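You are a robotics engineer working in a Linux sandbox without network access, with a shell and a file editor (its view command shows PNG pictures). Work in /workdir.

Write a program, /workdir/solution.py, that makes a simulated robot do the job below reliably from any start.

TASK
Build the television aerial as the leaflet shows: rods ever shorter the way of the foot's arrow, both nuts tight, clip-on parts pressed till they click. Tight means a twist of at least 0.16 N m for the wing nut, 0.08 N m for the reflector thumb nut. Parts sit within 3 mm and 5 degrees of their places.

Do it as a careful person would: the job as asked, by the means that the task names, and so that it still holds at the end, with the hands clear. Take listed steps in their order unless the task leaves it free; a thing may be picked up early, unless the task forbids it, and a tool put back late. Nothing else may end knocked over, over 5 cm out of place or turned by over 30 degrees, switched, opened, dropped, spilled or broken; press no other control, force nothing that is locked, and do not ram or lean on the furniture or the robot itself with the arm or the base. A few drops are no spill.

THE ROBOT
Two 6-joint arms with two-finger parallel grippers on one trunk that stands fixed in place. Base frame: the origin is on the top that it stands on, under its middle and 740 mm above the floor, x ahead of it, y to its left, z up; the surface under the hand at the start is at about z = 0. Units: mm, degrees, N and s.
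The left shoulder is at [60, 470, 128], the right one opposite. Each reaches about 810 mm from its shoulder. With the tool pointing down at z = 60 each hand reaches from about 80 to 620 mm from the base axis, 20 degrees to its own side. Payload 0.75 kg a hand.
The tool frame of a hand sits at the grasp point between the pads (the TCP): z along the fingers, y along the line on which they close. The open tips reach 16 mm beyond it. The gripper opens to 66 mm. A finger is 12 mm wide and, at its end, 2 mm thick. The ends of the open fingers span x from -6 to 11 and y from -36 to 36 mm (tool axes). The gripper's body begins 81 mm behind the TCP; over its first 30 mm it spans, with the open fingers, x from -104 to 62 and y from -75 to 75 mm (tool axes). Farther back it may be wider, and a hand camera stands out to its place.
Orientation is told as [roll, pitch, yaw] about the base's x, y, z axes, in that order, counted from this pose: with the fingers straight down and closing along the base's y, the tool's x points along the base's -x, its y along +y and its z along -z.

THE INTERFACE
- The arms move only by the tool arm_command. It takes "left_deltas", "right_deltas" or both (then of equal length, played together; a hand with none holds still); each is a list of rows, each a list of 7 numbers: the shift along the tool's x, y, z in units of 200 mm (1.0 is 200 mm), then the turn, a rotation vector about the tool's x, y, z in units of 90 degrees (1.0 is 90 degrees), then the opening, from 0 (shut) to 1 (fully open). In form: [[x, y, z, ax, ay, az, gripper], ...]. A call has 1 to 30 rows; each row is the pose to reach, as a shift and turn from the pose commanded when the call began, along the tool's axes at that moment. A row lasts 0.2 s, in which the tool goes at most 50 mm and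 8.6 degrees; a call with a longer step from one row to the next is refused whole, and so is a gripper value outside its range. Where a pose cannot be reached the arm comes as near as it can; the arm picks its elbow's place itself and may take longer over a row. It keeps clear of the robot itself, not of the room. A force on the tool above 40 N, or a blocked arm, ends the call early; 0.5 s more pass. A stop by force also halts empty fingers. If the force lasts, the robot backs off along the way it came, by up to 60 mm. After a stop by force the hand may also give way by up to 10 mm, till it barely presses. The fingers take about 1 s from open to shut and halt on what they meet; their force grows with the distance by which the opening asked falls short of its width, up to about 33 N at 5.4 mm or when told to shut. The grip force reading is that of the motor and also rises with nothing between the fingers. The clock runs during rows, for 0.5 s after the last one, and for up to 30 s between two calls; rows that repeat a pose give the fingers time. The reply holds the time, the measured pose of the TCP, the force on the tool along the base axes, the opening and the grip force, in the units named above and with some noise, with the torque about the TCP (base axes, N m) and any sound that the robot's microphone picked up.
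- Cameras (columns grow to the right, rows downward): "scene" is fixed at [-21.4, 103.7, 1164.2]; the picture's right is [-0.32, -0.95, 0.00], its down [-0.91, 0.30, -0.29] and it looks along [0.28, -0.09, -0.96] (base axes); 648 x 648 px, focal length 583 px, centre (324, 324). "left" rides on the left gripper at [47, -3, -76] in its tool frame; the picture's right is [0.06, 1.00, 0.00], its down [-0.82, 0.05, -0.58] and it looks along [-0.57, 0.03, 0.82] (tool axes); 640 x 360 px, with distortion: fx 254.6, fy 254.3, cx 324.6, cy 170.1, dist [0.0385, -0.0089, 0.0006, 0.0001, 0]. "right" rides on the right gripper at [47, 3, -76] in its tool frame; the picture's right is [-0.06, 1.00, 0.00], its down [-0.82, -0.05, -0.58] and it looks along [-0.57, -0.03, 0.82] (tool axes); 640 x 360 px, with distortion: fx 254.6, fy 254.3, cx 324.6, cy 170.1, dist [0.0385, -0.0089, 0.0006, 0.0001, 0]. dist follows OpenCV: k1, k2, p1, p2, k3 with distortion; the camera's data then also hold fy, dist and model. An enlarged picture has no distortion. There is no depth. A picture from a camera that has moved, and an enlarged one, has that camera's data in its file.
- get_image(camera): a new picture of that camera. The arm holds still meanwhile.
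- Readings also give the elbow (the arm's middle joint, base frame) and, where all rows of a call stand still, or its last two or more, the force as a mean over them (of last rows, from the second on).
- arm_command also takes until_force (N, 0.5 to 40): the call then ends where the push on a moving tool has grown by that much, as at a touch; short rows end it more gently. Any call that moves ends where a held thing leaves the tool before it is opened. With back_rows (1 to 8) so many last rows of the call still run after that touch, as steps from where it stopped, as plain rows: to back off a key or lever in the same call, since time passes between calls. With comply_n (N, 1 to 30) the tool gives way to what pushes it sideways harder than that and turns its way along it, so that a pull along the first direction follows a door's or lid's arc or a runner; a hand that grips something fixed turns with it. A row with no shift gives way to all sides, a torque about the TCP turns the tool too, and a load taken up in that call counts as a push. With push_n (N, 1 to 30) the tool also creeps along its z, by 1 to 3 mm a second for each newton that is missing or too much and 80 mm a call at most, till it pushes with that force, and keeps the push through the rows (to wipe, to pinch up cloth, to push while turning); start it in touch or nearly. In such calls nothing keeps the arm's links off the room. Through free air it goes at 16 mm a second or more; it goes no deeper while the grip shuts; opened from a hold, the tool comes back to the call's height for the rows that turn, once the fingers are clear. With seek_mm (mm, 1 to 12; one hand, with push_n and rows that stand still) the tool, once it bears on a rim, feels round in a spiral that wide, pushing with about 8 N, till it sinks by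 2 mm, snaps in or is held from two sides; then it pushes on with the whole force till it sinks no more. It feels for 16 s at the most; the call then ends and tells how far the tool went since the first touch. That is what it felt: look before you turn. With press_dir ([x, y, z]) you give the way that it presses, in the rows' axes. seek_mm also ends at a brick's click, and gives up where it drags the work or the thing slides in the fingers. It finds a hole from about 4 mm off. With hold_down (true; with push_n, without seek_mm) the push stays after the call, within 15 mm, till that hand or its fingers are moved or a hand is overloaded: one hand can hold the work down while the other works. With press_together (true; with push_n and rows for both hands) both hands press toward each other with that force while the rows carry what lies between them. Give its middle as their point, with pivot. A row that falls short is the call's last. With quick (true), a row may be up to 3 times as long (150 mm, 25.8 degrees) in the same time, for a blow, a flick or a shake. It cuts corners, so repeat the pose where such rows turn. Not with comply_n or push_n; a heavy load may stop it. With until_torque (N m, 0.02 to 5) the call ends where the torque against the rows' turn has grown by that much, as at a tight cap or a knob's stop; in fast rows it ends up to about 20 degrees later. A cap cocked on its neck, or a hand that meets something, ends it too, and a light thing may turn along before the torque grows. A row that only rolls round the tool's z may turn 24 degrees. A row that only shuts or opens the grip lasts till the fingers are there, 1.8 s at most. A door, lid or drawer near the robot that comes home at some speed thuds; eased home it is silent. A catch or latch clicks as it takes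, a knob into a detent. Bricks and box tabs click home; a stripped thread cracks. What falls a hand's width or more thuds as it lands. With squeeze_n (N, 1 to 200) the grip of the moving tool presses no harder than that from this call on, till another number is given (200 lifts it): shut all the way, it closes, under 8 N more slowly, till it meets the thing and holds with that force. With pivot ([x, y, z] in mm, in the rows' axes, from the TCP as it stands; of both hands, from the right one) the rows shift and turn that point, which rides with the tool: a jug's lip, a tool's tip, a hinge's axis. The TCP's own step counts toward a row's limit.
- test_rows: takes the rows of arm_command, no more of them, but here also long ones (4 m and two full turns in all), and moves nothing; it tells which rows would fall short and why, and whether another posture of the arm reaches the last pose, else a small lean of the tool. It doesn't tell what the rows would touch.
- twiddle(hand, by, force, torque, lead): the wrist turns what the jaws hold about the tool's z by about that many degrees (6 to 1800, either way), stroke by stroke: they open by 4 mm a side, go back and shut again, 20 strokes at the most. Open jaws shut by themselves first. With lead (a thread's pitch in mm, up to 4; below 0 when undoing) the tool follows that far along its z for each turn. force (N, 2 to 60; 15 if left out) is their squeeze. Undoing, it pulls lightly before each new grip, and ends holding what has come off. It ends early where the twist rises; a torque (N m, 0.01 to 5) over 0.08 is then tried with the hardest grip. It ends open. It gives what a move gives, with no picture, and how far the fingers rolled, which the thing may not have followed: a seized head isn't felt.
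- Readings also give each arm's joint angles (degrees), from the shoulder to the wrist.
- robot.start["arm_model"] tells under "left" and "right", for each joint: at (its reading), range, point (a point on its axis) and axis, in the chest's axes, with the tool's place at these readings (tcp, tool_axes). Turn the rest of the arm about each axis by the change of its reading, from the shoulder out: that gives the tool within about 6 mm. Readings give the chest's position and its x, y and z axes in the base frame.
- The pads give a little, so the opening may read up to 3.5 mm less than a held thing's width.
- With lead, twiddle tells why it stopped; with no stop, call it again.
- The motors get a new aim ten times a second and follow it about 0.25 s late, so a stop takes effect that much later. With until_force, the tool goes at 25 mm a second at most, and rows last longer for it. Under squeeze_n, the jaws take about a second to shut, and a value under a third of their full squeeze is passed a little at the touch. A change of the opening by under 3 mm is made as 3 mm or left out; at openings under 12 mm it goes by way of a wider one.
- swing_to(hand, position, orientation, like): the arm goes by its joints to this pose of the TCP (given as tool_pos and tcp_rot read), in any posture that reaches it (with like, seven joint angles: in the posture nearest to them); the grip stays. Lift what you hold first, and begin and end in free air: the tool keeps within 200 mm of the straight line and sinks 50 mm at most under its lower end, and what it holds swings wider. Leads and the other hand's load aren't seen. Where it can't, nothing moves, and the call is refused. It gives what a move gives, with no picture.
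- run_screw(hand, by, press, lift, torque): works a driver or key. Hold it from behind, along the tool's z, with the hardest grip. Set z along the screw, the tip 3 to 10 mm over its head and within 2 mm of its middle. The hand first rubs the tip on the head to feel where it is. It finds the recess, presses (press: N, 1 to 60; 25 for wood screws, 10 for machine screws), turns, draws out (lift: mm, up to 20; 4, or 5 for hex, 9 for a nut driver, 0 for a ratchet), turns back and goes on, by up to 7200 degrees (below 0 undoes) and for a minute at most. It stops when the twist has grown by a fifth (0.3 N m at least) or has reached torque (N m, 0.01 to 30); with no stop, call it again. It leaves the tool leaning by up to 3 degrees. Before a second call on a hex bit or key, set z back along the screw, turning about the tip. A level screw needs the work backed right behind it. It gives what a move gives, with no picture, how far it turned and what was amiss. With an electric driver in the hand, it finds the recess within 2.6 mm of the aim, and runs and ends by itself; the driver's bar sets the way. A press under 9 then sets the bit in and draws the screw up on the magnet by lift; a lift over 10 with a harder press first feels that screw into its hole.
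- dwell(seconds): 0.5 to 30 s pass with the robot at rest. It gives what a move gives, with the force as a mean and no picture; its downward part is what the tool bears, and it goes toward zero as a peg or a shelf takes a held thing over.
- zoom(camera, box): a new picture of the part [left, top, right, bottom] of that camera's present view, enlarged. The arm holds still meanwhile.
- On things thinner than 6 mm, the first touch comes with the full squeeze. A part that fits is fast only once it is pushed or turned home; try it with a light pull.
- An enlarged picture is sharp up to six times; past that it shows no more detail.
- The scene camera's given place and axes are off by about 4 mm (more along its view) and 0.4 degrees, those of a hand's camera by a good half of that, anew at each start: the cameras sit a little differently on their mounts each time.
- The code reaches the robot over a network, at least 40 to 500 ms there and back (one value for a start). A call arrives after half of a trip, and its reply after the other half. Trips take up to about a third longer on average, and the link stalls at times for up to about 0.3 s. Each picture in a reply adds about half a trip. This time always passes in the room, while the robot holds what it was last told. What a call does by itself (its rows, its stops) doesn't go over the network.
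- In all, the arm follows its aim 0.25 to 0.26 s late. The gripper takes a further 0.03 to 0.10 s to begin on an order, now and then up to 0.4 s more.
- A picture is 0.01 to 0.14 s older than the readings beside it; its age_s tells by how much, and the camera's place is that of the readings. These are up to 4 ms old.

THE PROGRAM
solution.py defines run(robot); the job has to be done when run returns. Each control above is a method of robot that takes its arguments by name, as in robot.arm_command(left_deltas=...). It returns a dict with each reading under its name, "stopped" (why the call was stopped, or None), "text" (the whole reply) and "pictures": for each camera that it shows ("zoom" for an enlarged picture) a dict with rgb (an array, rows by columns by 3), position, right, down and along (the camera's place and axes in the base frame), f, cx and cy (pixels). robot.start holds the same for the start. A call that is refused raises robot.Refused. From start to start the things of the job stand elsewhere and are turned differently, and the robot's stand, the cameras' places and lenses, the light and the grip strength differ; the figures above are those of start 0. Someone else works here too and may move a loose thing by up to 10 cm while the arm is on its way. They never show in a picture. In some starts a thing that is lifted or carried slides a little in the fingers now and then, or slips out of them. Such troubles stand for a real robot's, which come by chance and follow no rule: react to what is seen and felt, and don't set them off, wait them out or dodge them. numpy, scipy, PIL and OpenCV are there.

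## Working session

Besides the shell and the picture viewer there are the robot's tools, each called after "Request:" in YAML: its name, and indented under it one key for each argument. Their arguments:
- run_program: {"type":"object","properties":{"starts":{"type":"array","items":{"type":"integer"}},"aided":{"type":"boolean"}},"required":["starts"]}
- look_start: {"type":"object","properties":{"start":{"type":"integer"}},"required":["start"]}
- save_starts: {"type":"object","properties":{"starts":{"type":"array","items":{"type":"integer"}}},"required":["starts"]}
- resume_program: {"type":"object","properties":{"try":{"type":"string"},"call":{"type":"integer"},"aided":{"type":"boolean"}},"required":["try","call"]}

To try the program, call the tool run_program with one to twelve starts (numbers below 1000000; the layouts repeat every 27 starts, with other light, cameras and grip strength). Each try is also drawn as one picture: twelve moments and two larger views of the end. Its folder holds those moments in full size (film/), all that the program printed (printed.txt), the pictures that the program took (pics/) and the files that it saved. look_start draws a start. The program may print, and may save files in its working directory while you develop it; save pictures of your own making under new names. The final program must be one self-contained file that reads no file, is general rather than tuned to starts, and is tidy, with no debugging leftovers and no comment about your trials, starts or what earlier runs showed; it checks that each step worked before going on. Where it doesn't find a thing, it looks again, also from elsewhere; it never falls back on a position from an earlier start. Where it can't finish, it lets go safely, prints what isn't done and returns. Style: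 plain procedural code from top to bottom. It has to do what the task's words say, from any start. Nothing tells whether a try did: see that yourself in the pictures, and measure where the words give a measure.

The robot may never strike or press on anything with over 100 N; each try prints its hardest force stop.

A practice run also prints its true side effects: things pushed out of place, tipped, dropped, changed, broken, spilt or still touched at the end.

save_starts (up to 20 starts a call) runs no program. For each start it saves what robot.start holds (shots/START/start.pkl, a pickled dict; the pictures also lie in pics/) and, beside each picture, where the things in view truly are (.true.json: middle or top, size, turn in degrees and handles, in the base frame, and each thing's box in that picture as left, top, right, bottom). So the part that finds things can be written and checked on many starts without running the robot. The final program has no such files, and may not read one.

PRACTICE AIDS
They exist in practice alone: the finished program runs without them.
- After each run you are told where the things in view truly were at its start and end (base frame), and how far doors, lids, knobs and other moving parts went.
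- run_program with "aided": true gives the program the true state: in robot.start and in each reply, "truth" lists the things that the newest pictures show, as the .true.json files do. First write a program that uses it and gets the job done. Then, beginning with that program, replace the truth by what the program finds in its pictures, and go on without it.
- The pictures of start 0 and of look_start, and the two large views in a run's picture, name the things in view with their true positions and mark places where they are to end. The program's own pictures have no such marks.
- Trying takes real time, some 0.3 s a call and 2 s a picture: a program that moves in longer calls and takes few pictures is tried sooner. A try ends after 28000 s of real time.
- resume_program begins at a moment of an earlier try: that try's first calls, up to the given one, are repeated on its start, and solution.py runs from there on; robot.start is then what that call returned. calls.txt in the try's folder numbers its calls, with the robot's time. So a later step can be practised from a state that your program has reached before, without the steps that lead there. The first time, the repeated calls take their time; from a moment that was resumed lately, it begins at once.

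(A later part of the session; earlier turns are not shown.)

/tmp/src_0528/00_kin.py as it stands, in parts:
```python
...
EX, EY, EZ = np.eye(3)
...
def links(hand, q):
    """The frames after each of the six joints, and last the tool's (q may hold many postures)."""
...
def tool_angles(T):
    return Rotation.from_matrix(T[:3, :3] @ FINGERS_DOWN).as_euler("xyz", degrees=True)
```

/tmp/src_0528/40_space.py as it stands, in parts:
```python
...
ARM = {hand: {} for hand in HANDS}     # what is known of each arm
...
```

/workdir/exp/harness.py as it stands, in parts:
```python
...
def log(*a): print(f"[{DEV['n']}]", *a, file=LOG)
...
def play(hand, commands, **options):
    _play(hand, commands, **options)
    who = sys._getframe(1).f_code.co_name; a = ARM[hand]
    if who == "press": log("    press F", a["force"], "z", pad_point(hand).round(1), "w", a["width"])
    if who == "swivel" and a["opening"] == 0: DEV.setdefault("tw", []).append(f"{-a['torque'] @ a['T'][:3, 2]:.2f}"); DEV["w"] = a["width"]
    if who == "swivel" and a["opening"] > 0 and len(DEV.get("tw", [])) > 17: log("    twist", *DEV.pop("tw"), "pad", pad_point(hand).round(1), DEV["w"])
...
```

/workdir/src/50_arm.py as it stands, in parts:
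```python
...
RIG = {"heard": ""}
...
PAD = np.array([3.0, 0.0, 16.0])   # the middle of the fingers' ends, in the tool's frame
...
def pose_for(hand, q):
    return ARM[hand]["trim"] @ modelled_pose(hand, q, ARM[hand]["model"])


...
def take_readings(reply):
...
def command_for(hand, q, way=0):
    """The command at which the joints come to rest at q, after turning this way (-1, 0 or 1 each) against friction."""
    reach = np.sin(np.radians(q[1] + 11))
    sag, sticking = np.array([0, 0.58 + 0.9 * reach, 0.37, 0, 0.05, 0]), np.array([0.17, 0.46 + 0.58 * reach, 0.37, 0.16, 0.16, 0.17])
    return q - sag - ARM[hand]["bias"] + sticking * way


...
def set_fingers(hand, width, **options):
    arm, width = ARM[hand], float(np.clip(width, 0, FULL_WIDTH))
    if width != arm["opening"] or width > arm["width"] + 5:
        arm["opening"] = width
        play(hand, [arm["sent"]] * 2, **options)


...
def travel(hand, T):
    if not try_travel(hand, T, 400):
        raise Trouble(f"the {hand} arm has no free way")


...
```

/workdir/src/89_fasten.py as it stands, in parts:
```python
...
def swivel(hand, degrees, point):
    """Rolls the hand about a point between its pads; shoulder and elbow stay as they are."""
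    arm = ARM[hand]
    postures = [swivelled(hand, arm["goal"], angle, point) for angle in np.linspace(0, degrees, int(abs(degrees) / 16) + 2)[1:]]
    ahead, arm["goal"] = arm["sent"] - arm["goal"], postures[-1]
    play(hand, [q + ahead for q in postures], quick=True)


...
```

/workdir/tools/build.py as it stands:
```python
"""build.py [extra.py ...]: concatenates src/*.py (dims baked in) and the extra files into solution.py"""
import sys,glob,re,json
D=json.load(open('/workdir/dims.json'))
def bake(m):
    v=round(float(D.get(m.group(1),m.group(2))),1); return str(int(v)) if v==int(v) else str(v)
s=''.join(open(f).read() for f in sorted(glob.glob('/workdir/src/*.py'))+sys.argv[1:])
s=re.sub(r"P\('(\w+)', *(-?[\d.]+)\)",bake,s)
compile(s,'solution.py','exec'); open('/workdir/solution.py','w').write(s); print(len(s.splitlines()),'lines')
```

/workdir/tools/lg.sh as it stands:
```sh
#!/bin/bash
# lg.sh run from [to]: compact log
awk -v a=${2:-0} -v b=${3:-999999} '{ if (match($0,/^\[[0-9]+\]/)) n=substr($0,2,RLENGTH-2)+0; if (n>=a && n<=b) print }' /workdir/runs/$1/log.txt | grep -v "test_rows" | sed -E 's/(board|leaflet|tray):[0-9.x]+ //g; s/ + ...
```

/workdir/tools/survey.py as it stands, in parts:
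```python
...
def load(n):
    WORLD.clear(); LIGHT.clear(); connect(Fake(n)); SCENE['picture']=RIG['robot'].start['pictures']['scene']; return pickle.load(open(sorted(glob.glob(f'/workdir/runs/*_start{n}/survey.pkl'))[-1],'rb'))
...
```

Request:
resume_program:
  try: "034_start0"
  call: 1111

```text
start 0: the program ran to its end; ended at 2354 s after 351 calls; force stops 0; side effects: none; picture: runs/036_start0/film.png
truly, at the start (base frame, mm): aerial boom middle [103.0, -77.0, 12.0], turned -95.0 degrees; boom clamp middle [158.0, -344.0, 10.0], turned 174.0 degrees; reflector grid middle [411.0, 456.0, 58.0], turned 97.0 degrees; balun board middle [400.0, 285.0, 24.0], turned -90.0 degrees; aerial mast middle [151.0, 312.0, 15.0], turned 7.0 degrees; wing nut middle [229.0, -373.0, 15.0], turned 19.0 degrees; red aerial rod middle [385.0, -330.0, 21.0], turned -90.0 degrees; orange aerial rod middle [385.0, -225.0, 21.0], turned -90.0 degrees; yellow aerial rod middle [385.0, -400.0, 21.0], turned -90.0 degrees; green aerial rod middle [385.0, -295.0, 21.0], turned -90.0 degrees; blue aerial rod middle [385.0, -365.0, 21.0], turned -90.0 degrees; white aerial rod middle [385.0, -260.0, 21.0], turned -90.0 degrees; reflector thumb nut middle [177.0, -306.0, 15.0], turned -132.0 degrees; dipole loop middle [360.0, 350.0, 26.0], turned -90.0 degrees; grey dipole lid middle [298.0, 257.0, 13.0], turned -127.0 degrees; red dust cap middle [469.0, 307.0, 17.0], turned 77.0 degrees
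truly, at the end (base frame, mm): aerial boom middle [365.0, 30.0, 130.0], turned -90.0 degrees; boom clamp middle [365.0, 29.0, 131.0], turned 90.0 degrees; reflector grid middle [364.0, 215.0, 171.0], turned -90.0 degrees; balun board middle [364.0, 149.0, 156.0], turned 90.0 degrees; aerial mast middle [365.0, 30.0, 83.0], turned 90.0 degrees; wing nut middle [365.0, 30.0, 145.0], turned 97.0 degrees; red aerial rod middle [365.0, 85.0, 135.0], turned -90.0 degrees; orange aerial rod middle [365.0, -14.0, 134.0], turned 90.0 degrees; yellow aerial rod middle [365.0, -54.0, 134.0], turned -90.0 degrees; green aerial rod middle [366.0, -94.0, 134.0], turned -90.0 degrees; blue aerial rod middle [366.0, -133.0, 134.0], turned -90.0 degrees; white aerial rod middle [366.0, -171.0, 134.0], turned -90.0 degrees; reflector thumb nut middle [364.0, 200.0, 143.0], turned -11.0 degrees; dipole loop middle [364.0, 150.0, 139.0], turned 90.0 degrees; grey dipole lid middle [364.0, 150.0, 155.0], turned -90.0 degrees; red dust cap middle [364.0, 150.0, 170.0], turned 160.0 degrees
The aerial is built.
calls 1462 cpu 57
```

```bash
cd /workdir; W=130 tools/lg.sh 036_start0 1112 9999 | grep -E "press F|heard|SEAT|NOCLICK|offset|grip |plan leg|NOWHERE|explored" | cut -c1-125
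```

```text
[1115] < plan leg(left w16/28 at [471. 307. 8.] lean 0 up 1.0 out 40 q36 -> left w16/28 at [366. 149. 159.] lean 1 up 1.0 out
[1126] grip [-1.89 0.02 1.32] [-1.15 1.17 0.34] width 13.8
[1137] grip [-0.77 -0.47 -0.93] [-1.06 0.4 1.46] width 13.8
[1141] grip [-0.72 -0.54 -1.01] [-0.75 0.49 2.21] width 13.8
[1143] offset cap [-0.02 0.63 5.55] [-0.05 -0.08 -0.06]
[1144] offset cap [ 1.05 0.13 -1.65] [ 0.32 -0.09 -0.01]
[1145] press F [ 1.4 -0.4 13.9] z [366.8 151.4 161.6] w 14.6
[1146] press F [ 1.4 -0.8 15.8] z [366.7 151.4 161.6] w 14.6
[1147] press F [-1.7 1. 17.3] z [366.8 151.4 161.5] w 14.6
[1148] press F [ 1.8 -2.1 25.4] z [366.8 151.4 161.5] w 14.6
[1149] press F [-1.2 0.9 28.2] z [366.9 151.3 161.4] w 14.6
[1150] press F [ 1.6 -2.1 33.7] z [366.9 151.3 161.3] w 14.6
[1151] press F [ 0.9 0.2 36.6] z [366.9 151.4 161.3] w 14.6
[1152] press F [-3.5 3.2 -1.5] z [366.6 151.4 162.1] w 14.6
[1156] grip [-1.9 0.1 -5.34] [-0.06 1.47 1.73] width 14.6
[1156] NOCLICK cap
[1156] offset cap [-0.13 0.22 3.06] [ 0.08 -1.1 0.46]
[1158] press F [ 0.2 0.4 10. ] z [366.5 150.5 161.5] w 13.8
[1159] press F [ 0.3 0.3 15.2] z [366.6 150.5 161.4] w 13.8
[1160] press F [-0.9 1.6 18.5] z [366.5 150.5 161.3] w 13.8
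[1161] press F [-1.8 2.1 20.9] z [366.5 150.4 161.3] w 13.8
[1162] press F [-1.3 3.7 24.7] z [366.5 150.4 161.2] w 13.8
[1163] press F [-2.2 4.3 28.2] z [366.6 150.4 161.2] w 13.8
[1164] press F [-1.2 1.7 35.8] z [366.6 150.4 161.1] w 13.8
[1165] press F [-2. 2.6 -2.5] z [365.9 150.8 161.8] w 13.8
[1169] grip [-1.86 0.13 -5.45] [-0.28 1.58 1.68] width 13.8
[1169] offset cap [-0.03 0.35 2.82] [-0.01 -1.01 0.71]
[1175] SEAT cap [-0.1 -0.06 0.43] [3.88 0.92 0.03] 0.58
[1181] < plan leg(right w14/26 at [ 382. -329. 20.] lean 1 up 1.0 out 40 q49 -> right w14/26 at [200. 0. 20.] lean 0 up 1.0 o
[1192] grip [-1.35 -0.36 0.35] [-0.34 3.31 0.48] width 13.2
[1206] < plan leg(left w14/26 at [199. 2. 19.] lean 2 up 1.0 out 40 q34 -> left w14/26 at [365. 88. 132.] lean 0 up 1.0 out 1
[1217] grip [ 2. 0.14 -0.88] [ 0.13 0.12 -0.19] width 13.2
[1224] grip [ 2.28 0.1 -1.27] [-0.11 -0.03 -0.02] width 13.2
[1226] offset red [0.11 0.23 4.95] [0.03 0.06 0.12]
[1227] offset red [-0.13 -0.37 0.91] [-0.26 0.36 -0.13]
[1228] press F [-1. 0.3 10.4] z [368.2 86.4 133.9] w 13.2
[1229] press F [ 1.1 -0.9 17.3] z [368.2 86.5 133.7] w 13.2
[1230] press F [ 2.8 -3.6 19.8] z [368. 86.7 133.3] w 13.2
[1231] press F [ 1.4 -2.1 22.5] z [367.8 87.1 132.8] w 13.2
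[1232] press F [-2.3 1.5 26.1] z [367.9 87.1 132.5] w 13.2
[1233] press F [ 2.1 -3. 33.5] z [367.9 87.1 132.4] w 13.2
[1234] press F [-0.5 0.3 34.9] z [367.9 87.1 132.3] w 13.5
[1235] press F [-0.4 -0.2 3.3] z [367.5 86.8 134.2] w 13.2
[1239] grip [ 2.18 0.11 -0.66] [ 0.2 -0.2 -0.33] width 13.2
[1239] NOCLICK red
[1239] offset red [0.17 0.05 0.71] [-0.89 0.53 0.06]
[1245] grip [ 2.28 0.08 -0.92] [ 0.34 -0.13 -0.2 ] width 13.2
[1248] offset red [0.57 0.28 3.89] [ 0.22 -0.17 -0.04]
[1249] press F [-0.9 1.3 7.3] z [368.3 87.7 134.2] w 13.2
[1250] press F [ 1.9 -3.8 14.7] z [368.4 87.6 134.1] w 13.2
[1251] press F [-2.2 2.7 16.6] z [368.5 87.8 134. ] w 13.2
[1252] press F [ 0.4 -1.3 21.2] z [368.4 87.8 133.8] w 13.2
[1253] ! arm_command {'heard': 'snap'}
[1253] press F [ 0.7 -3.1 20.7] z [368.3 87.9 133. ] w 13.2
[1254] ! arm_command {'heard': 'pop'}
[1254] press F [ 2.7 -3. 3.5] z [368.2 87.1 134.4] w 13.2
[1260] SEAT red [0.29 0.1 1.02] [-0.16 0.83 -0.11] 0.78
[1265] < plan leg(right w14/22 at [ 383. -225. 20.] lean 10 up 1.0 out 40 q43 -> right w14/26 at [366. -14. 132.] lean 10 up 
[1281] grip [-0.98 -0.45 0.8 ] [0.46 0.38 0.04] width 13.2
[1292] grip [-1.47 -0.18 3.83] [-0.42 0.6 -0.07] width 12.7
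[1296] grip [-1.5 -0.18 3.87] [-0.41 0.66 -0.07] width 12.7
[1299] offset orange [-0.66 -0.37 4.84] [-0.09 -0.09 -0.07]
[1300] offset orange [-0.39 0.23 2.29] [-0.01 0.22 -0.06]
[1301] press F [-0.6 -2.8 12.2] z [366.8 -13.4 140.9] w 12.7
[1302] press F [-0.7 -5.4 13.9] z [366.5 -13.8 141.1] w 12.7
[1303] press F [ 5. 5.2 23.2] z [366.6 -14. 140.9] w 12.7
[1304] ! arm_command {'heard': 'snap'}
[1304] press F [ 3.2 1.9 23.5] z [366.5 -14.4 139.8] w 12.7
[1305] press F [-2. -3. -1.4] z [366.2 -13.4 139.7] w 12.7
[1311] SEAT orange [ 0.46 -0.01 -0.56] [ 0.13 -0.13 -0.25] 0.93
[1316] < plan leg(right w14/26 at [ 381. -400. 20.] lean 1 up 1.0 out 40 q46 -> right w14/26 at [365. -53. 132.] lean 0 up 1.
[1327] grip [-0.8 -0.27 1.09] [-0.1 0.43 0.15] width 13.2
[1333] grip [-0.57 -0.25 0.88] [-0.81 0.14 -0.22] width 13.2
[1335] offset yellow [-0.4 -0.06 2.31] [ 0.16 0.04 -0.05]
[1336] press F [ 3.4 5.4 16.1] z [364.1 -53.5 135.7] w 13.2
[1337] press F [-1.8 -2.5 12.7] z [364.2 -53.6 135.8] w 13.2
[1338] press F [-0.6 1. 18.4] z [364.2 -53.7 135.7] w 13.2
[1339] ! arm_command {'heard': 'snap'}
[1339] press F [ 1.4 1.5 24.4] z [364.6 -53.4 134.6] w 13.2
[1340] press F [3. 4. 3.6] z [364.4 -52.9 134.5] w 13.2
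[1346] SEAT yellow [ 0.45 -0.03 -0.46] [-0.31 -0.06 -0.31] 0.84
[1351] < plan leg(right w14/26 at [ 382. -295. 19.] lean 1 up 1.0 out 40 q51 -> right w14/26 at [364. -93. 132.] lean 0 up 1.
[1365] grip [-0.42 -0.29 0.21] [ 0.22 0.15 -0.04] width 13.2
[1371] grip [-0.45 -0.33 0.34] [-0.3 0.02 -0.29] width 13.2
[1373] offset green [0.97 0.07 7.04] [-0.19 -0.3 0.02]
[1374] offset green [-0.53 -0.66 0.49] [ 0.11 0.01 -0.31]
[1375] press F [ 1.9 1.4 15. ] z [364.6 -92.7 135.8] w 13.2
[1376] press F [-1.6 -1.7 14.8] z [364.5 -92.9 135.8] w 13.2
[1377] ! arm_command {'heard': 'snap'}
[1377] press F [ 1.6 1.7 20.5] z [364.2 -93.3 134.9] w 13.2
[1378] press F [-2.7 -4. -4.4] z [364. -92.8 135.1] w 13.2
[1384] SEAT green [ 0.97 0.16 -0.6 ] [-0.19 -0.42 -0.41] 0.80
[1389] < plan leg(right w14/26 at [ 382. -364. 20.] lean 0 up 1.0 out 40 q48 -> right w14/26 at [ 364. -133. 132.] lean 0 up 
[1400] grip [-0.71 -0.3 0.5 ] [-0.12 0.32 0.31] width 13.2
[1406] grip [-0.54 -0.26 0.39] [-0.39 0.1 -0.05] width 13.2
[1408] offset blue [-0.12 -0.01 4.79] [ 0.09 -0. 0.04]
[1409] offset blue [ 0.28 -0.63 0.62] [-0.21 -0.22 0.09]
[1410] press F [ 2.8 3. 14.6] z [ 364.2 -131.9 136.3] w 13.2
[1411] press F [-2. -2.4 14.5] z [ 364.2 -132. 136.3] w 13.2
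[1412] ! arm_command {'heard': 'snap'}
[1412] press F [ 0.3 -1.6 21.4] z [ 364. -132.2 135.3] w 13.2
[1413] press F [0.8 1.3 2.5] z [ 363.8 -132. 135.3] w 13.2
[1419] SEAT blue [-0.06 -0.02 -0.38] [-0.21 -0.69 -0.1 ] 0.73
[1424] < plan leg(right w14/26 at [ 382. -260. 20.] lean 0 up 1.0 out 40 q51 -> right w14/26 at [ 361. -168. 132.] lean 0 up 
[1435] grip [ 1.04 -0.23 0.31] [ 0.26 -0.55 -0.06] width 13.2
[1441] grip [ 0.77 -0.17 3.07] [ 0.1 -0.03 -0.04] width 12.7
[1445] grip [ 0.73 -0.18 3.08] [ 0.24 0.06 -0.05] width 12.7
[1447] offset white [ 0.59 -0.04 5.29] [ 0.23 -0.13 0.03]
[1448] offset white [-0.01 -0.36 0.43] [-0.17 -0.04 -0.02]
[1449] press F [-0.5 2. 12.4] z [ 365.5 -170.1 138.2] w 12.7
[1450] press F [-0.4 0.1 15.9] z [ 365.4 -170.4 138.1] w 12.7
[1451] press F [-2.2 0. 18.5] z [ 365.5 -170.5 138. ] w 12.7
[1452] ! arm_command {'heard': 'snap'}
[1452] press F [ 0.9 1.5 20.2] z [ 365.3 -170.4 136.9] w 12.7
[1453] press F [-1.5 -0.8 -4.5] z [ 365. -170. 137.2] w 12.7
[1459] SEAT white [-0.02 -0.04 -0.37] [-0.18 -0.18 0.1 ] 0.88
```

View /workdir/runs/036_start0/film.png

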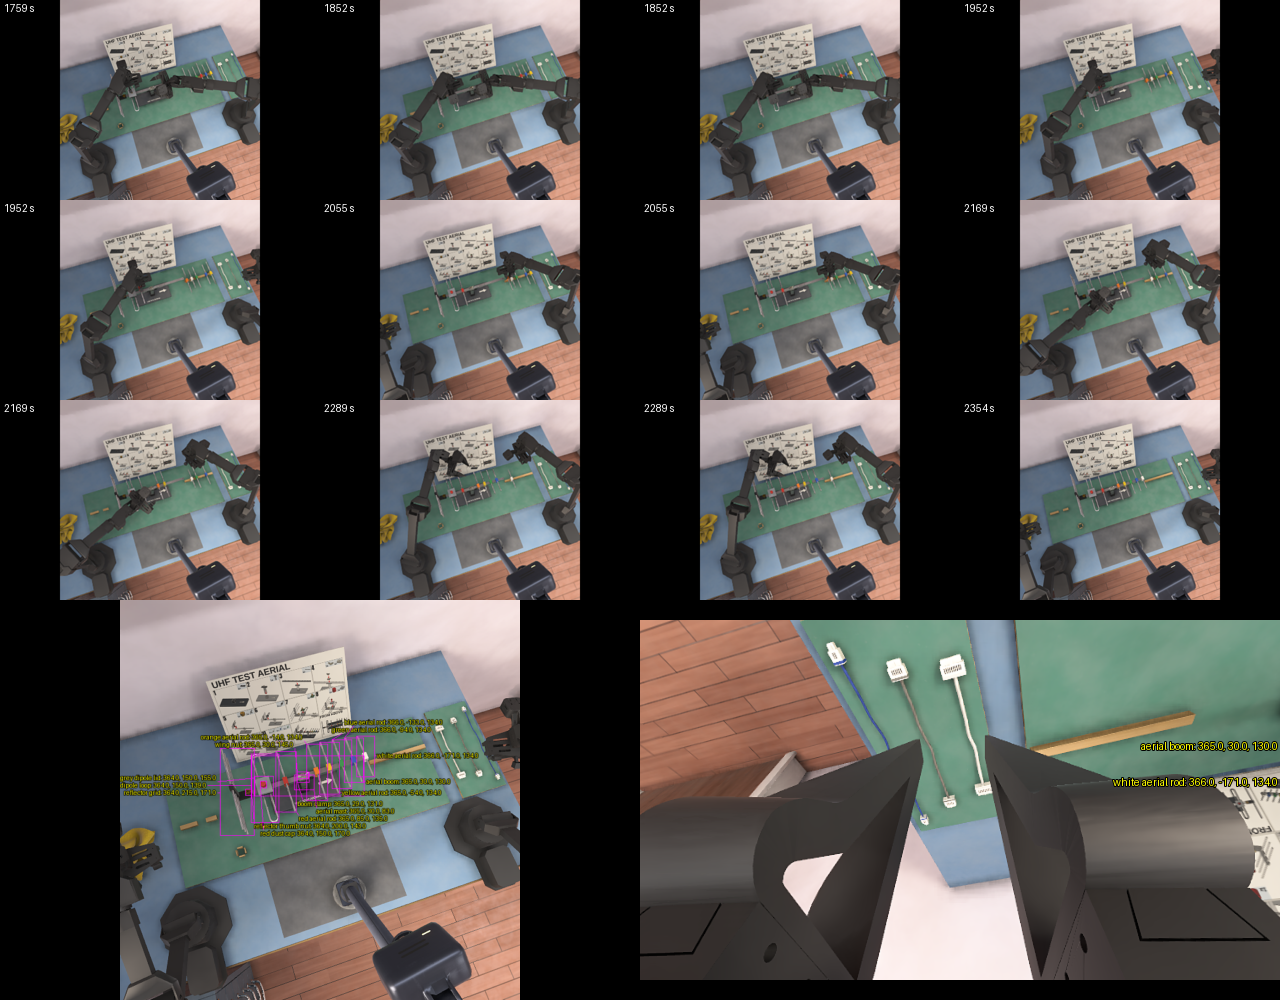

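```bash
cd /workdir; cat runs/0[23]*/log.txt | grep -o "'heard': '[^']*'" | sort | uniq -c; cat runs/0[23]*/log.txt | grep " ! " | grep -v "test_rows\|heard" | sed -E 's/^\[[0-9]+\] +//' | cut -c1-110 | sed -E 's/[0-9]+/N/g' | sort | uniq -c | sort -rn | head; W=190 tools/lg.sh 034_start1 262 412 | grep -v "^\[[0-9]*\] observe\|settle 1 " | tail -32
```

```text
      1 'heard': 'pop'
     25 'heard': 'snap'
      5 ! arm_command {'left hand out of reach, approached as far as the arm can': "row N (row N: the arm would meet t
      3 ! arm_command {'the left tool went since the first touch': [N.N, -N.N, -N.N]}
      2 ! arm_command {'stopped': 'stopped in row N (left hand): the held thing left the tool; the commanded pose is n
      1 ! arm_command {'the left tool went since the first touch': [-N.N, N.N, -N.N]}
      1 ! arm_command {'stopped': 'stopped in row N (right hand): the held thing left the tool; the commanded pose is 
      1 ! arm_command {'stopped': 'stopped in row N (left hand): the held thing left the tool; the commanded pose is 
[264] > let_go right 47.5
[266] > inspect wing nut
[273] recognise wing nut {'score': 1.14, 'edges': 0.77, 'colour': 0.74, 'shown': 1.0, 'seen': 276.0} off [2.8 1.7]
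[273] < inspect True
[274] > plan wing nut True
[275] < plan leg(left w13.8/26 at [213. 1. 8.] lean 0 up 1.0 out 40 q34 -> left w13.8/26 at [374. 36. 136.] lean 0 up 1.0 out 1 q21 last True)
[275] > pick_up wing nut left w13.8/26 at [213. 1. 8.] lean 0 up 1.0 out 40 q34
[286] grip [0.66 0.39 0.27] [-0.34 0.55 0.1 ] width 12.9
[290] > lower_into_place left 90 5.9
[294] grip [0.45 0.34 0.52] [-0.56 -0.1 0.69] width 12.9
[296] offset wing nut [-0.31 -0.49 4.56] [-0.4 -0.29 -0.07]
[296] offset wing nut [-0.31 -0.49 4.56] [-0.4 -0.29 -0.07]
[296] > let_go left 25.8
[302] SEAT wing nut [ 0.18 -0.32 5.1 ] [ 0.51 0.59 89.2 ] 0.89
[302] > turn_nut wing nut 3600 180 45 200 0.36
[354] twist 0.07 0.05 0.07 0.06 0.06 0.02 0.07 0.09 0.01 0.08 0.07 0.05 0.07 0.06 0.04 0.04 0.07 0.06 0.09 0.02 pad [374.7 36.8 140.6] 12.0
[381] settle 2 calls, miss [0.91 0.95 0.39] 0.1 bias [ 0.03 -0.05 0.11 -0.01 -0.06 0.02] F [ 1.2 -1.7 1. ]
[397] twist 0.04 0.05 0.02 0.02 0.04 0.02 0.06 0.04 0.02 0.07 0.06 0.07 0.04 0.02 0.04 0.03 0.07 0.08 0.06 -0.00 pad [373.2 37.2 140.2] 12.0
[402] settle 5 calls, miss [1.5 1.72 3.98] 0.6 bias [ 0.02 -0.15 0.31 -0.01 -0.25 0.01] F [ 4. -7.4 1.7]
[404] twist 0.02 pad [381.4 55.8 138.2]
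[404] > let_go left 46
[406] < turn_nut 0.07
[410] SEAT wing nut [-0.14 0.63 0.49] [ 5.25 -1.4 -15.83] 0.38
[410] < do_step TROUBLE the wing nut does not sit in its place
[410] FAILED wing nut the wing nut does not sit in its place
[410] checkpoint fail2
[410] > do_step wing nut 1
[410] > take_stock
```

```bash
cd /workdir; W=220 tools/lg.sh 034_start1 302 312 | tail -8;  W=200 tools/lg.sh 034_start1 376 406; awk '$1>=394 && $1<=406' runs/034_start1/calls.txt | tr '\n' ';'; grep -h "would meet" runs/0[23]*/log.txt | grep -v test_rows | cut -c1-300
```

```text
[302] observe left d[ 0.11 -0.88 0.22]/0.2 right d[ 0.3 -1.06 0.56]/0.1 foot:0.84x1302 dipole:0.83x1049 reflector:0.81x1000 lid:1.00x106 boom:0.92x1757 red:1.00x13 orange:0.87x392 green:1.00x117 white:0.95x228 balun:0.74
[302] observe left d[ 0.02 -0.11 -0. ]/0.0 right d[ 0.02 -0.09 -0.01]/0.0 foot:0.83x1302 dipole:0.82x1049 reflector:0.81x1000 lid:1.00x106 boom:0.92x1757 red:1.00x13 orange:0.87x393 green:1.00x117 white:0.95x229 balun:0.
[302] SEAT wing nut [ 0.18 -0.32 5.1 ] [ 0.51 0.59 89.2 ] 0.89
[302] > turn_nut wing nut 3600 180 45 200 0.36
[311] observe left d[ 1.59 1.91 -0.9 ]/0.5 right d[ 0.65 -0.33 -1.1 ]/0.5 foot:0.86x1286 dipole:0.87x730 reflector:0.90x740 lid:0.99x350 boom:0.90x1773 orange:0.71x252 green:0.87x23 white:0.82x154 balun:0.77x659 clamp:0.
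[312] settle 1 calls, miss [-0.83 0.44 -0.78] 0.2 bias [ 0.04 0.07 -0.01 -0.03 0.04 -0. ] F [ 1.4 -3. 0.2]
[381] settle 2 calls, miss [0.91 0.95 0.39] 0.1 bias [ 0.03 -0.05 0.11 -0.01 -0.06 0.02] F [ 1.2 -1.7 1. ]
[397] twist 0.04 0.05 0.02 0.02 0.04 0.02 0.06 0.04 0.02 0.07 0.06 0.07 0.04 0.02 0.04 0.03 0.07 0.08 0.06 -0.00 pad [373.2 37.2 140.2] 12.0
[402] settle 5 calls, miss [1.5 1.72 3.98] 0.6 bias [ 0.02 -0.15 0.31 -0.01 -0.25 0.01] F [ 4. -7.4 1.7]
[404] twist 0.02 pad [381.4 55.8 138.2]
[404] > let_go left 46
[406] < turn_nut 0.07
394 714.5 s arm_command;395 716.0 s arm_command;396 718.7 s arm_command;397 719.7 s arm_command;398 721.2 s arm_command;399 722.6 s arm_command;400 724.1 s arm_command;401 725.6 s arm_command;402 727.1 s arm_command;403 728.4 s arm_command;404 729.7 s arm_command;405 731.3 s arm_command;406 734.6 s arm_command;[57]    ! arm_command {'left hand out of reach, approached as far as the arm can': "row 5 (row 5: the arm would meet the robot's body; short by 5.0 mm and 0.0 degrees)"}
[58]    ! arm_command {'left hand out of reach, approached as far as the arm can': "row 1 (row 1: the arm would meet the robot's body; short by 3.0 mm and 1.0 degrees)"}
[59]    ! arm_command {'left hand out of reach, approached as far as the arm can': "row 1 (row 1: the arm would meet the robot's body; short by 4.0 mm and 1.0 degrees)"}
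[60]    ! arm_command {'left hand out of reach, approached as far as the arm can': "row 1 (row 1: the arm would meet the robot's body; short by 4.0 mm and 1.0 degrees)"}
[61]    ! arm_command {'left hand out of reach, approached as far as the arm can': "row 1 (row 1: the arm would meet the robot's body; short by 4.0 mm and 1.0 degrees)"}
```

View /workdir/runs/034_start1/o0410.jpg

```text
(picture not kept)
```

```bash
cd /workdir; cat > /tmp/w.py <<'E'
import pickle,glob,sys,numpy as np,os
for f in sorted(glob.glob(f'runs/{sys.argv[1]}/ck_*.pkl'),key=os.path.getmtime):
    d=pickle.load(open(f,'rb'))
    print(os.path.basename(f),d['n'],[(n,d['world'][n]['T'][:3,3].round(1).tolist(),round(np.degrees(np.arctan2(d['world'][n]['T'][1,0],d['world'][n]['T'][0,0])),1)) for n in sys.argv[2:] if n in d['world']])
E
python /tmp/w.py 034_start1 foot boom; ls runs/034_start1/film; ls runs/034_start1/o0[1-4]* | tr '\n' ' ' | sed 's/runs.034_start1.//g'; W=190 tools/lg.sh 034_start1 120 200 | grep -v "settle 1" | cut -c1-150 | head -50
```

```text
ck_survey.pkl 45 [('foot', [373.6, 34.9, 8.0], np.float64(-89.7)), ('boom', [212.7, 24.6, 22.9], np.float64(-89.7))]
ck_mast.pkl 119 [('foot', [372.6, 35.0, 8.0], np.float64(-89.7)), ('boom', [212.7, 24.6, 22.9], np.float64(-89.7))]
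ck_fail1.pkl 142 [('foot', [371.0, 32.8, 8.0], np.float64(-90.8)), ('boom', [212.5, 25.5, 61.7], np.float64(-89.7))]
ck_boom.pkl 193 [('foot', [373.0, 36.7, 8.0], np.float64(-90.1)), ('boom', [373.4, 37.9, 132.6], np.float64(-90.4))]
ck_clamp.pkl 228 [('foot', [372.8, 35.8, 8.0], np.float64(-89.7)), ('boom', [373.0, 36.4, 133.1], np.float64(-90.2))]
ck_fail2.pkl 410 [('foot', [380.8, 38.1, 8.1], np.float64(-93.9)), ('boom', [375.5, 38.1, 131.7], np.float64(-90.3))]
ck_fail3.pkl 604 [('foot', [381.9, 36.1, 8.1], np.float64(-93.9)), ('boom', [382.3, 36.5, 133.1], np.float64(-94.6))]
ck_fail4.pkl 672 [('foot', [381.9, 36.1, 8.1], np.float64(-93.9)), ('boom', [382.3, 36.5, 133.1], np.float64(-94.6))]
ck_fail5.pkl 819 [('foot', [381.5, 36.1, 8.1], np.float64(-93.8)), ('boom', [381.8, 36.6, 133.1], np.float64(-94.4))]
ck_fail6.pkl 888 [('foot', [381.5, 36.1, 8.1], np.float64(-93.8)), ('boom', [381.8, 36.6, 133.1], np.float64(-94.4))]
ck_end.pkl 888 [('foot', [381.5, 36.1, 8.1], np.float64(-93.8)), ('boom', [381.8, 36.6, 133.1], np.float64(-94.4))]
00_0s.png
01_49s.png
02_105s.png
03_162s.png
04_267s.png
05_378s.png
06_592s.png
07_816s.png
08_1007s.png
09_1184s.png
10_1457s.png
11_1647s.png
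o0105.jpg o0119.jpg o0127.jpg o0135.jpg o0142.jpg o0161.jpg o0169.jpg o0176.jpg o0183.jpg o0193.jpg o0197.jpg o0202.jpg o0209.jpg o0220.jpg o0228.jpg o0233.jpg o0252.jpg o0259.jpg o0273.jpg o0279.jpg o0286.jpg o0294.jpg o0302.jpg o0311.jpg o0410.jpg o0423.jpg o0427.jpg o0432.jpg o0484.jpg [127] observe left d[-0.1 1.06 -0.43]/0.2 foot:0.93x718 boom:0.93x2314 red:0.96x364 orange:0.96x241 yellow:0.81x523 green:0.92x172 blue:0.73x389 white
[127] observe left d[ 0.11 -0.16 0.05]/0.0 foot:0.93x718 boom:0.93x2316 red:0.96x362 orange:0.96x240 yellow:0.79x521 green:0.92x172 blue:0.72x389 whit
[127] < inspect True
[128] > plan boom True
[130] < plan leg(left w15/27 at [213. 25. 23.] lean 0 up 1.0 out 40 q5 -> left w15/27 at [373. 34. 133.] lean 0 up 1.0 out 1 q23 last True)
[130] > pick_up boom left w15/27 at [213. 25. 23.] lean 0 up 1.0 out 40 q5
[135] observe left d[ 0.08 -2.39 -1.05]/1.3 foot:0.91x574 dipole:0.93x256 lid:0.99x802 boom:0.94x2000 moved [-0.18 -1.83 0.08]/0.6
[142] observe left d[ 0.12 2.88 -0.78]/1.2 foot:0.96x376 boom:0.96x642 
[142] grip [-0.07 0.12 1.52] [-0.09 -0.35 -0.11] width 14.6
[142] < do_step TROUBLE the left arm has no free way
[142] FAILED boom the left arm has no free way
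[142] checkpoint fail1
[142] > put_down left left w15/27 at [212. 23. 23.] lean 0 up 1.0 out 40 q6
[144] > let_go left 27
[146] > do_step boom 1
[146] > take_stock
[153] > inspect boom
[161] observe left d[-1.5 -1.11 -0.05]/0.6 boom:0.96x2438 clamp:0.91x557 wing nut:0.74x300 moved [-0.34 -0.64 -0.48]/1.8
[161] observe left d[ 0.06 0.05 -0.01]/0.0 boom:0.96x2433 clamp:0.91x557 wing nut:0.74x299 moved [-0.02 0.02 -0.01]/0.1
[161] < inspect True
[162] > plan boom True
[164] < plan leg(left w15/27 at [212. 22. 23.] lean 2 up 1.0 out 40 q36 -> left w15/27 at [371. 33. 133.] lean 0 up 1.0 out 1 q22 last True)
[164] > pick_up boom left w15/27 at [212. 22. 23.] lean 2 up 1.0 out 40 q36
[169] observe left d[ 0.84 -2.02 -2.05]/0.7 foot:0.99x521 boom:0.93x2000 orange:0.72x376 green:0.46x24 white:0.85x110 clamp:0.87x720 thumb nut:0.93x25
[176] observe left d[-0.38 0.54 -0.06]/0.2 foot:0.98x345 boom:0.95x641 thumb nut:1.00x35 
[176] grip [-0.08 0.12 1.16] [ 0.21 -0.08 -0.04] width 14.6
[179] > lower_into_place left 0 4.0
[183] observe left d[ 0.26 0.68 -1.54]/0.3 right d[-1.71 -0.4 -0.16]/0.3 foot:0.90x579 dipole:0.86x968 reflector:0.88x580 lid:0.98x353 boom:0.91x1657 
[183] grip [-0.22 0.09 1.32] [ 0.36 -0.04 -0.05] width 14.6
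[185] offset boom [-0.23 -0.14 11.67] [-0.22 0.33 0.11]
[186] offset boom [0.15 0.27 5.05] [ 0.01 -0.17 -0.08]
[187] offset boom [-0.49 0.04 0.22] [ 0.1 -0.17 -0.02]
[187] > let_go left 27
[193] observe left d[ 1.29 1.09 -0.14]/0.2 right d[ 0.71 1.18 -0.08]/0.2 foot:0.88x804 dipole:0.84x809 reflector:0.90x769 lid:0.90x486 boom:0.93x1786 
[193] SEAT boom [-0.51 0.12 0.04] [ 0.54 0.13 -0.04] 0.93
[193] checkpoint boom
[193] > do_step clamp 0
[193] > inspect clamp
[197] observe right d[-0.33 0.84 -0.96]/0.2 red:0.97x110 clamp:0.85x640 wing nut:0.88x275 moved [ 0.96 -0.04 0.08]/0.7
[197] recognise clamp {'score': 1.2, 'edges': 0.82, 'colour': 0.77, 'shown': 1.0, 'seen': 320.0} off [1. 0.8]
[197] observe right d[-0.06 0.02 0.01]/0.0 red:0.96x110 clamp:0.85x640 wing nut:0.87x276 moved [-0.05 -0.03 0.11]/0.3
[197] < inspect True
[198] > plan clamp True
[199] < plan leg(right w22/34 at [ 123. -290. 8.] lean 20 up 1.0 out 40 q26 -> right w22/34 at [373. 37. 133.] lean 20 up 1.0 out 1 q28 last True)
[199] > pick_up clamp right w22/34 at [ 123. -290. 8.] lean 20 up 1.0 out 40 q26
```

```bash
cd /workdir; for s in 0 14; do W=150 tools/lg.sh 034_start$s 420 960 | grep -E "settle [2-9]|turn_nut|twist" | sed -E 's/twist .* pad/pad/' | cut -c1-135 | head -24; echo; done
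```

```text
[439] settle 3 calls, miss [ 0.13 -0.65 0.28] 0.3 bias [-0.03 0.04 -0.04 0.02 -0. -0.09] F [-0.8 2.4 -0.4]
[454] settle 2 calls, miss [ 0.3 -0.18 2.45] 0.3 bias [-0.02 0.05 0.06 0. -0.07 -0.04] F [ 5.1 -7.4 1.7]
[461] > turn_nut wing nut 3600 180 45 200 0.36
[489] settle 2 calls, miss [0.65 0.15 1.51] 0.2 bias [-0.02 0.05 0. -0.02 -0.03 -0.02] F [ 0.4 0.3 -1.5]
[514] pad [365.6 30.2 141. ] 12.2
[557] pad [364.6 32.3 135.7] 12.2
[588] pad [364.9 31.9 137.9]
[590] < turn_nut 0.5
[643] settle 2 calls, miss [ 0.81 0.42 -0.55] 0.1 bias [ 0.09 -0.06 0.12 -0.09 -0.05 0.14] F [ 3. -0.1 0.6]
[657] settle 2 calls, miss [-0.32 0.74 1.26] 0.1 bias [ 0.1 -0.08 0.17 -0.07 -0.07 0.16] F [ 3.6 -2.1 2.2]
[715] settle 2 calls, miss [1.08 0.21 0.17] 0.1 bias [ 0.57 -0.17 -0.08 -0.09 0.25 0.27] F [-0.5 -0.1 -0.7]
[766] settle 2 calls, miss [ 0.01 -0.89 0.51] 0.2 bias [ 0.08 -0.02 0.08 -0.05 -0.03 0.2 ] F [-0.6 1.3 -1.4]
[788] > turn_nut thumb nut 2325.0 80 80 12 inf
[871] pad [364.2 200.1 143.1] 15.7
[918] pad [364.3 199.5 142.5]
[920] < turn_nut 0.1
[924] > turn_nut thumb nut 600 24 12 200 0.2
[937] settle 5 calls, miss [-0.06 -0.42 0.27] 0.1 bias [ 0.14 -0.14 0.39 0.05 -0.24 0.21] F [ 1.3 -0.8 0.4]
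[944] pad [365.9 198.9 142.8]
[946] < turn_nut 0.2

[431] pad [364.9 -70.1 138. ]
[433] < turn_nut 0.52
[545] settle 4 calls, miss [-0.93 -0.57 0.82] 0.2 bias [ 0.02 -0.34 0.56 -0.02 -0.43 0.02] F [ 0. 0.7 -1.1]
[561] settle 5 calls, miss [-4.73 -0.99 3.92] 0.8 bias [-0. -0.65 0.92 -0.07 -0.75 -0.04] F [-3.6 -4.2 -3.5]
[577] settle 5 calls, miss [-4.94 -0.64 5.81] 0.8 bias [ 0.02 -0.8 1.28 -0.14 -0.97 0.03] F [3.2 5.1 0.4]
[592] settle 4 calls, miss [-1.15 -0.7 0.48] 0.2 bias [ 0.03 -0.87 1.54 -0.15 -1.02 0.01] F [ 0.4 1.7 -0.2]
[603] > turn_nut thumb nut 2365.46 80 80 12 inf
[616] settle 2 calls, miss [-0.46 1.13 -1.48] 0.3 bias [-0.01 -0. -0.06 -0.04 0.01 0.03] F [ 1.6 -2.6 1. ]
[688] pad [361.4 98.5 143.4] 15.7
[734] pad [362.8 98.9 143. ]
[736] < turn_nut 0.06
[740] > turn_nut thumb nut 600 24 12 200 0.2
[749] settle 2 calls, miss [-0.71 1.02 1.48] 0.0 bias [-0.08 0.08 0.01 -0.06 -0.12 -0.01] F [ 2.3 -2.6 1. ]
[790] pad [362.7 98.6 142.1]
[792] < turn_nut 0.22
[811] settle 2 calls, miss [-1.59 0.72 1.72] 0.1 bias [-0.22 0.17 -0.07 -0.05 -0.19 -0.19] F [ 2.9 -1.8 0. ]
[814] settle 3 calls, miss [-1.28 0.39 0.23] 0.2 bias [-0.22 0.17 -0.07 -0.05 -0.19 -0.19] F [ 0. -0.7 -0.7]
[874] settle 4 calls, miss [0.56 0.91 0.53] 0.1 bias [-0.37 0.27 -0.03 0.01 -0.12 -0.4 ] F [ 3.4 -5. 3.5]
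```

```bash
cd /workdir; cat > exp/x2.py <<'E'


def build():
    hand = "left"; arm = ARM[hand]
    q0 = np.array([-30., 10, 90, 0, 80, -90])
    travel(hand, pose_for(hand, q0))
    q0 = arm["goal"].copy()
    def probe(label):
        qs = []
        for s in (1, -1):
            play(hand, [command_for(hand, q0 + s * 3)] * 4 + [command_for(hand, q0)] * 6); qs.append(arm["q"] - q0)
        arm["goal"] = q0
        log("PROBE", label, np.mean(qs, 0), np.diff(qs, axis=0)[0] / 2)
    def sync():
        q = command_for(hand, q0); T = links(hand, q)[-1]
        take_readings(RIG["robot"].swing_to(hand=hand, position=T[:3, 3].tolist(), like=np.insert(q, 2, 0).tolist(), orientation=tool_angles(T).tolist()))
        arm.update(sent=q)
    probe("as is"); sync(); probe("synced"); probe("again")
    for _ in range(6):
        for _ in range(4): swivel(hand, 45, PAD - 4 * EZ)
        swivel(hand, -180, PAD - 4 * EZ)
    probe("swivelled"); sync(); probe("synced")
    for _ in range(10):
        set_fingers(hand, 0, squeeze_n=200); set_fingers(hand, 46, squeeze_n=200)
    probe("fingers"); sync(); probe("synced")
    for _ in range(30): play(hand, [arm["sent"]])
    probe("still"); sync(); probe("synced")
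    for _ in range(4):
        for s in (1, -1):
            play(hand, [arm["sent"] + s * np.eye(6)[5] * 20 * (k + 1) for k in range(8)])
    probe("plain roll"); sync(); probe("synced")
    raise KeyboardInterrupt
E
python tools/build.py exp/harness.py exp/x2.py
```

```text
2674 lines
```

Request:
resume_program:
  try: "034_start0"
  call: 1111

```text
start 0: the program ran to its end; ended at 1962 s after 123 calls; force stops 0; side effects: none; picture: runs/037_start0/film.png
truly, at the start (base frame, mm): aerial boom middle [103.0, -77.0, 12.0], turned -95.0 degrees; boom clamp middle [158.0, -344.0, 10.0], turned 174.0 degrees; reflector grid middle [411.0, 456.0, 58.0], turned 97.0 degrees; balun board middle [400.0, 285.0, 24.0], turned -90.0 degrees; aerial mast middle [151.0, 312.0, 15.0], turned 7.0 degrees; wing nut middle [229.0, -373.0, 15.0], turned 19.0 degrees; red aerial rod middle [385.0, -330.0, 21.0], turned -90.0 degrees; orange aerial rod middle [385.0, -225.0, 21.0], turned -90.0 degrees; yellow aerial rod middle [385.0, -400.0, 21.0], turned -90.0 degrees; green aerial rod middle [385.0, -295.0, 21.0], turned -90.0 degrees; blue aerial rod middle [385.0, -365.0, 21.0], turned -90.0 degrees; white aerial rod middle [385.0, -260.0, 21.0], turned -90.0 degrees; reflector thumb nut middle [177.0, -306.0, 15.0], turned -132.0 degrees; dipole loop middle [360.0, 350.0, 26.0], turned -90.0 degrees; grey dipole lid middle [298.0, 257.0, 13.0], turned -127.0 degrees; red dust cap middle [469.0, 307.0, 17.0], turned 77.0 degrees
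truly, at the end (base frame, mm): aerial boom middle [365.0, 30.0, 130.0], turned -90.0 degrees; boom clamp middle [365.0, 29.0, 131.0], turned 90.0 degrees; reflector grid middle [364.0, 215.0, 171.0], turned -90.0 degrees; balun board middle [365.0, 150.0, 156.0], turned 90.0 degrees; aerial mast middle [365.0, 30.0, 83.0], turned 90.0 degrees; wing nut middle [365.0, 30.0, 145.0], turned 96.0 degrees; red aerial rod middle [385.0, -330.0, 21.0], turned -90.0 degrees; orange aerial rod middle [385.0, -225.0, 21.0], turned -90.0 degrees; yellow aerial rod middle [385.0, -400.0, 21.0], turned -90.0 degrees; green aerial rod middle [385.0, -295.0, 21.0], turned -90.0 degrees; blue aerial rod middle [385.0, -365.0, 21.0], turned -90.0 degrees; white aerial rod middle [385.0, -260.0, 21.0], turned -90.0 degrees; reflector thumb nut middle [364.0, 200.0, 143.0], turned -11.0 degrees; dipole loop middle [364.0, 150.0, 139.0], turned 90.0 degrees; grey dipole lid middle [364.0, 150.0, 155.0], turned -90.0 degrees; red dust cap middle [469.0, 307.0, 17.0], turned 77.0 degrees
given up after lid
calls 1234 cpu 1
```

```bash
cd /workdir; grep PROBE runs/037_start0/log.txt
```

```text
[1115] PROBE as is [-0.23  0.47 -0.7  -0.02  0.52 -0.13] [ 0.07 -0.57 -0.45 -0.2  -0.13  0.  ]
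[1118] PROBE synced [-0.22  0.33 -0.66 -0.06  0.52 -0.3 ] [-0.21 -0.67 -0.33 -0.24 -0.25 -0.27]
[1120] PROBE again [-0.07  0.3  -0.83  0.09  0.72 -0.08] [-0.21 -1.07  0.25  0.   -0.33 -0.3 ]
[1158] PROBE swivelled [ 0.69  0.32 -1.05 -1.72 -0.14 94.9 ] [ 0.19 -0.7   0.01 -0.36  0.08  0.25]
[1161] PROBE synced [-0.01  0.29 -0.8   0.14  0.6  -0.08] [-0.11 -0.73 -0.4  -0.15 -0.02 -0.23]
[1183] PROBE fingers [ 0.04  0.59 -1.18  0.09  0.84  0.08] [-0.16 -0.38 -0.49 -0.1  -0.23 -0.19]
[1186] PROBE synced [-0.19  0.22 -0.6   0.04  0.52 -0.25] [-0.07 -1.06  0.16 -0.14 -0.41 -0.2 ]
[1218] PROBE still [ 0.09  0.6  -1.1  -0.01  0.59 -0.01] [-0.18 -0.57 -0.46 -0.1  -0.23 -0.26]
[1221] PROBE synced [-0.17  0.24 -0.33  0.14  0.24 -0.14] [-0.06 -0.46 -0.53 -0.15 -0.01 -0.08]
[1231] PROBE plain roll [-0.29  0.36 -0.56  0.14  0.29 -0.32] [-0.02 -0.67 -0.67 -0.24  0.09 -0.17]
[1234] PROBE synced [-0.06  0.43 -1.06  0.14  0.88 -0.08] [-0.11 -0.62 -0.26 -0.15 -0.42 -0.09]
```

```bash
cd /workdir; W=150 tools/lg.sh 034_start14 507 600 | grep -v "observe" | cut -c1-140; W=150 tools/lg.sh 034_start0 930 1111 | grep -E "settle|> pick|> press" | cut -c1-140
```

```text
[507] SEAT reflector [ 0.43 0.32 -0.1 ] [ 0.24 0.1 -0.12] 0.89
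[507] checkpoint reflector
[507] > do_step thumb nut 0
[507] > inspect thumb nut
[511] recognise thumb nut {'score': 1.12, 'edges': 0.78, 'colour': 0.67, 'shown': 1.0, 'seen': 175.0} off [1.1 6. ]
[511] < inspect True
[514] > plan thumb nut True
[520] < plan leg(right w16.1/28 at [ 187. -425. 8.] lean 30 up 1.0 out 40 q23 -> right w16.1/28 at [363. 96. 137.] lean 30 up 1.0 out 1 q16 
[520] > pick_up thumb nut right w16.1/28 at [ 187. -425. 8.] lean 30 up 1.0 out 40 q23
[525] settle 1 calls, miss [-0.62 0.8 1.05] 0.2 bias [ 0.01 -0.15 0.34 -0.03 -0.34 0.04] F [ 2.3 0.1 -2.7]
[526] settle 1 calls, miss [-1.17 0.8 0.38] 0.3 bias [ 0.01 -0.15 0.34 -0.03 -0.34 0.04] F [ 0.3 -0.8 -1.6]
[530] grip [ 0.99 0.02 -0.45] [ 0.01 0.86 -0.09] width 14.7
[537] > lower_into_place right -30 4.5
[541] grip [ 0.45 -0.06 0.34] [ 0.03 -0.32 0.19] width 14.7
[545] settle 4 calls, miss [-0.93 -0.57 0.82] 0.2 bias [ 0.02 -0.34 0.56 -0.02 -0.43 0.02] F [ 0. 0.7 -1.1]
[546] offset thumb nut [1.66 1.27 5.16] [ 0.17 0.48 -0.28]
[548] offset thumb nut [1.67 1.23 5.09] [-0.11 0.36 -0.63]
[550] offset thumb nut [1.51 1.3 4.95] [-0.18 0.33 -0.47]
[556] grip [ 2.21 -0.11 1.53] [0.03 1.08 0.28] width 14.7
[561] settle 5 calls, miss [-4.73 -0.99 3.92] 0.8 bias [-0. -0.65 0.92 -0.07 -0.75 -0.04] F [-3.6 -4.2 -3.5]
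[562] offset thumb nut [0.8 0.9 5.93] [ 0.06 0.4 -0.41]
[564] offset thumb nut [1.8 0.83 6.22] [ 0.21 0.54 -0.16]
[566] offset thumb nut [0.97 0.87 5.93] [ 0.01 0.52 -0.14]
[572] grip [ 3.09 -0.13 3.64] [-0.1 1.05 -0.09] width 13.6
[577] settle 5 calls, miss [-4.94 -0.64 5.81] 0.8 bias [ 0.02 -0.8 1.28 -0.14 -0.97 0.03] F [3.2 5.1 0.4]
[578] offset thumb nut [0.67 0.3 6.38] [-0.16 0.46 -0.05]
[580] offset thumb nut [1.05 0.29 6.31] [-0.02 0.67 -0.27]
[582] offset thumb nut [ 0.91 -0.22 6.34] [-0.21 0.78 -0.25]
[588] grip [ 3.03 -0.11 5.54] [ 0.23 -1.24 -0.3 ] width 13.6
[592] settle 4 calls, miss [-1.15 -0.7 0.48] 0.2 bias [ 0.03 -0.87 1.54 -0.15 -1.02 0.01] F [ 0.4 1.7 -0.2]
[593] offset thumb nut [0. 0.46 4.58] [-0.19 0.43 -0.24]
[595] offset thumb nut [-0.21 0.41 4.67] [-0.04 0.55 -0.15]
[597] offset thumb nut [-0.38 0.42 4.45] [-0.13 0.35 -0.21]
[597] offset thumb nut [-0.38 0.42 4.45] [-0.13 0.35 -0.21]
[597] > let_go right 28.1
[937] settle 5 calls, miss [-0.06 -0.42 0.27] 0.1 bias [ 0.14 -0.14 0.39 0.05 -0.24 0.21] F [ 1.3 -0.8 0.4]
[957] > pick_up dipole left w38/50 at [363. 351. 20.] lean 0 up 1.0 out 40 q44
[964] settle 1 calls, miss [0.08 0.1 1.75] 0.2 bias [ 0.13 -0.17 0.51 0. -0.37 0.18] F [ 1.6 -0.1 -0.8]
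[967] settle 3 calls, miss [-0.52 1.46 0.06] 0.2 bias [ 0.13 -0.17 0.51 0. -0.37 0.18] F [ 1.3 -0.4 -1. ]
[984] settle 2 calls, miss [ 1.45 -0.66 0.76] 0.3 bias [ 0.11 -0.18 0.6 -0.02 -0.46 0.12] F [ 2.2 -2.3 1.5]
[985] > press left 30
[1001] > pick_up balun left w9.4/21 at [402. 285. 8.] lean 10 up 1.0 out 40 q31
[1007] settle 1 calls, miss [ 0.18 -0.13 0.41] 0.2 bias [ 0.05 -0.23 0.61 0.01 -0.45 0.05] F [ 4.1 -1.6 -0.7]
[1008] settle 1 calls, miss [-1.23 0.88 0.27] 0.3 bias [ 0.05 -0.23 0.61 0.01 -0.45 0.05] F [ 0.3 -1.3 -0.9]
[1025] settle 1 calls, miss [ 1.46 -1.38 0.29] 0.3 bias [ 0.07 -0.27 0.66 0.02 -0.49 0.07] F [-0.5 1.2 -1.5]
[1041] settle 1 calls, miss [ 0.34 -0.21 3.52] 0.2 bias [ 0.06 -0.32 0.81 0.02 -0.57 0.09] F [ 3.7 -4.6 0.7]
[1043] > press left 30
[1069] > pick_up lid left w43.1/55 at [200. -2. 15.] lean 0 up 1.0 out 40 q33
[1078] settle 1 calls, miss [-0.67 -0.72 1.02] 0.2 bias [ 0.02 -0.3 0.8 -0.01 -0.55 0.04] F [-1.2 3. -1.4]
[1079] settle 1 calls, miss [-1.23 0.09 0.58] 0.2 bias [ 0.02 -0.3 0.8 -0.01 -0.55 0.04] F [-2.4 4.8 -0.9]
[1098] settle 3 calls, miss [ 1.13 1.1 -0.37] 0.3 bias [ 0.04 -0.4 0.92 0. -0.64 0.1 ] F [-3.5 3.5 -1.9]
[1100] > press left 30
```

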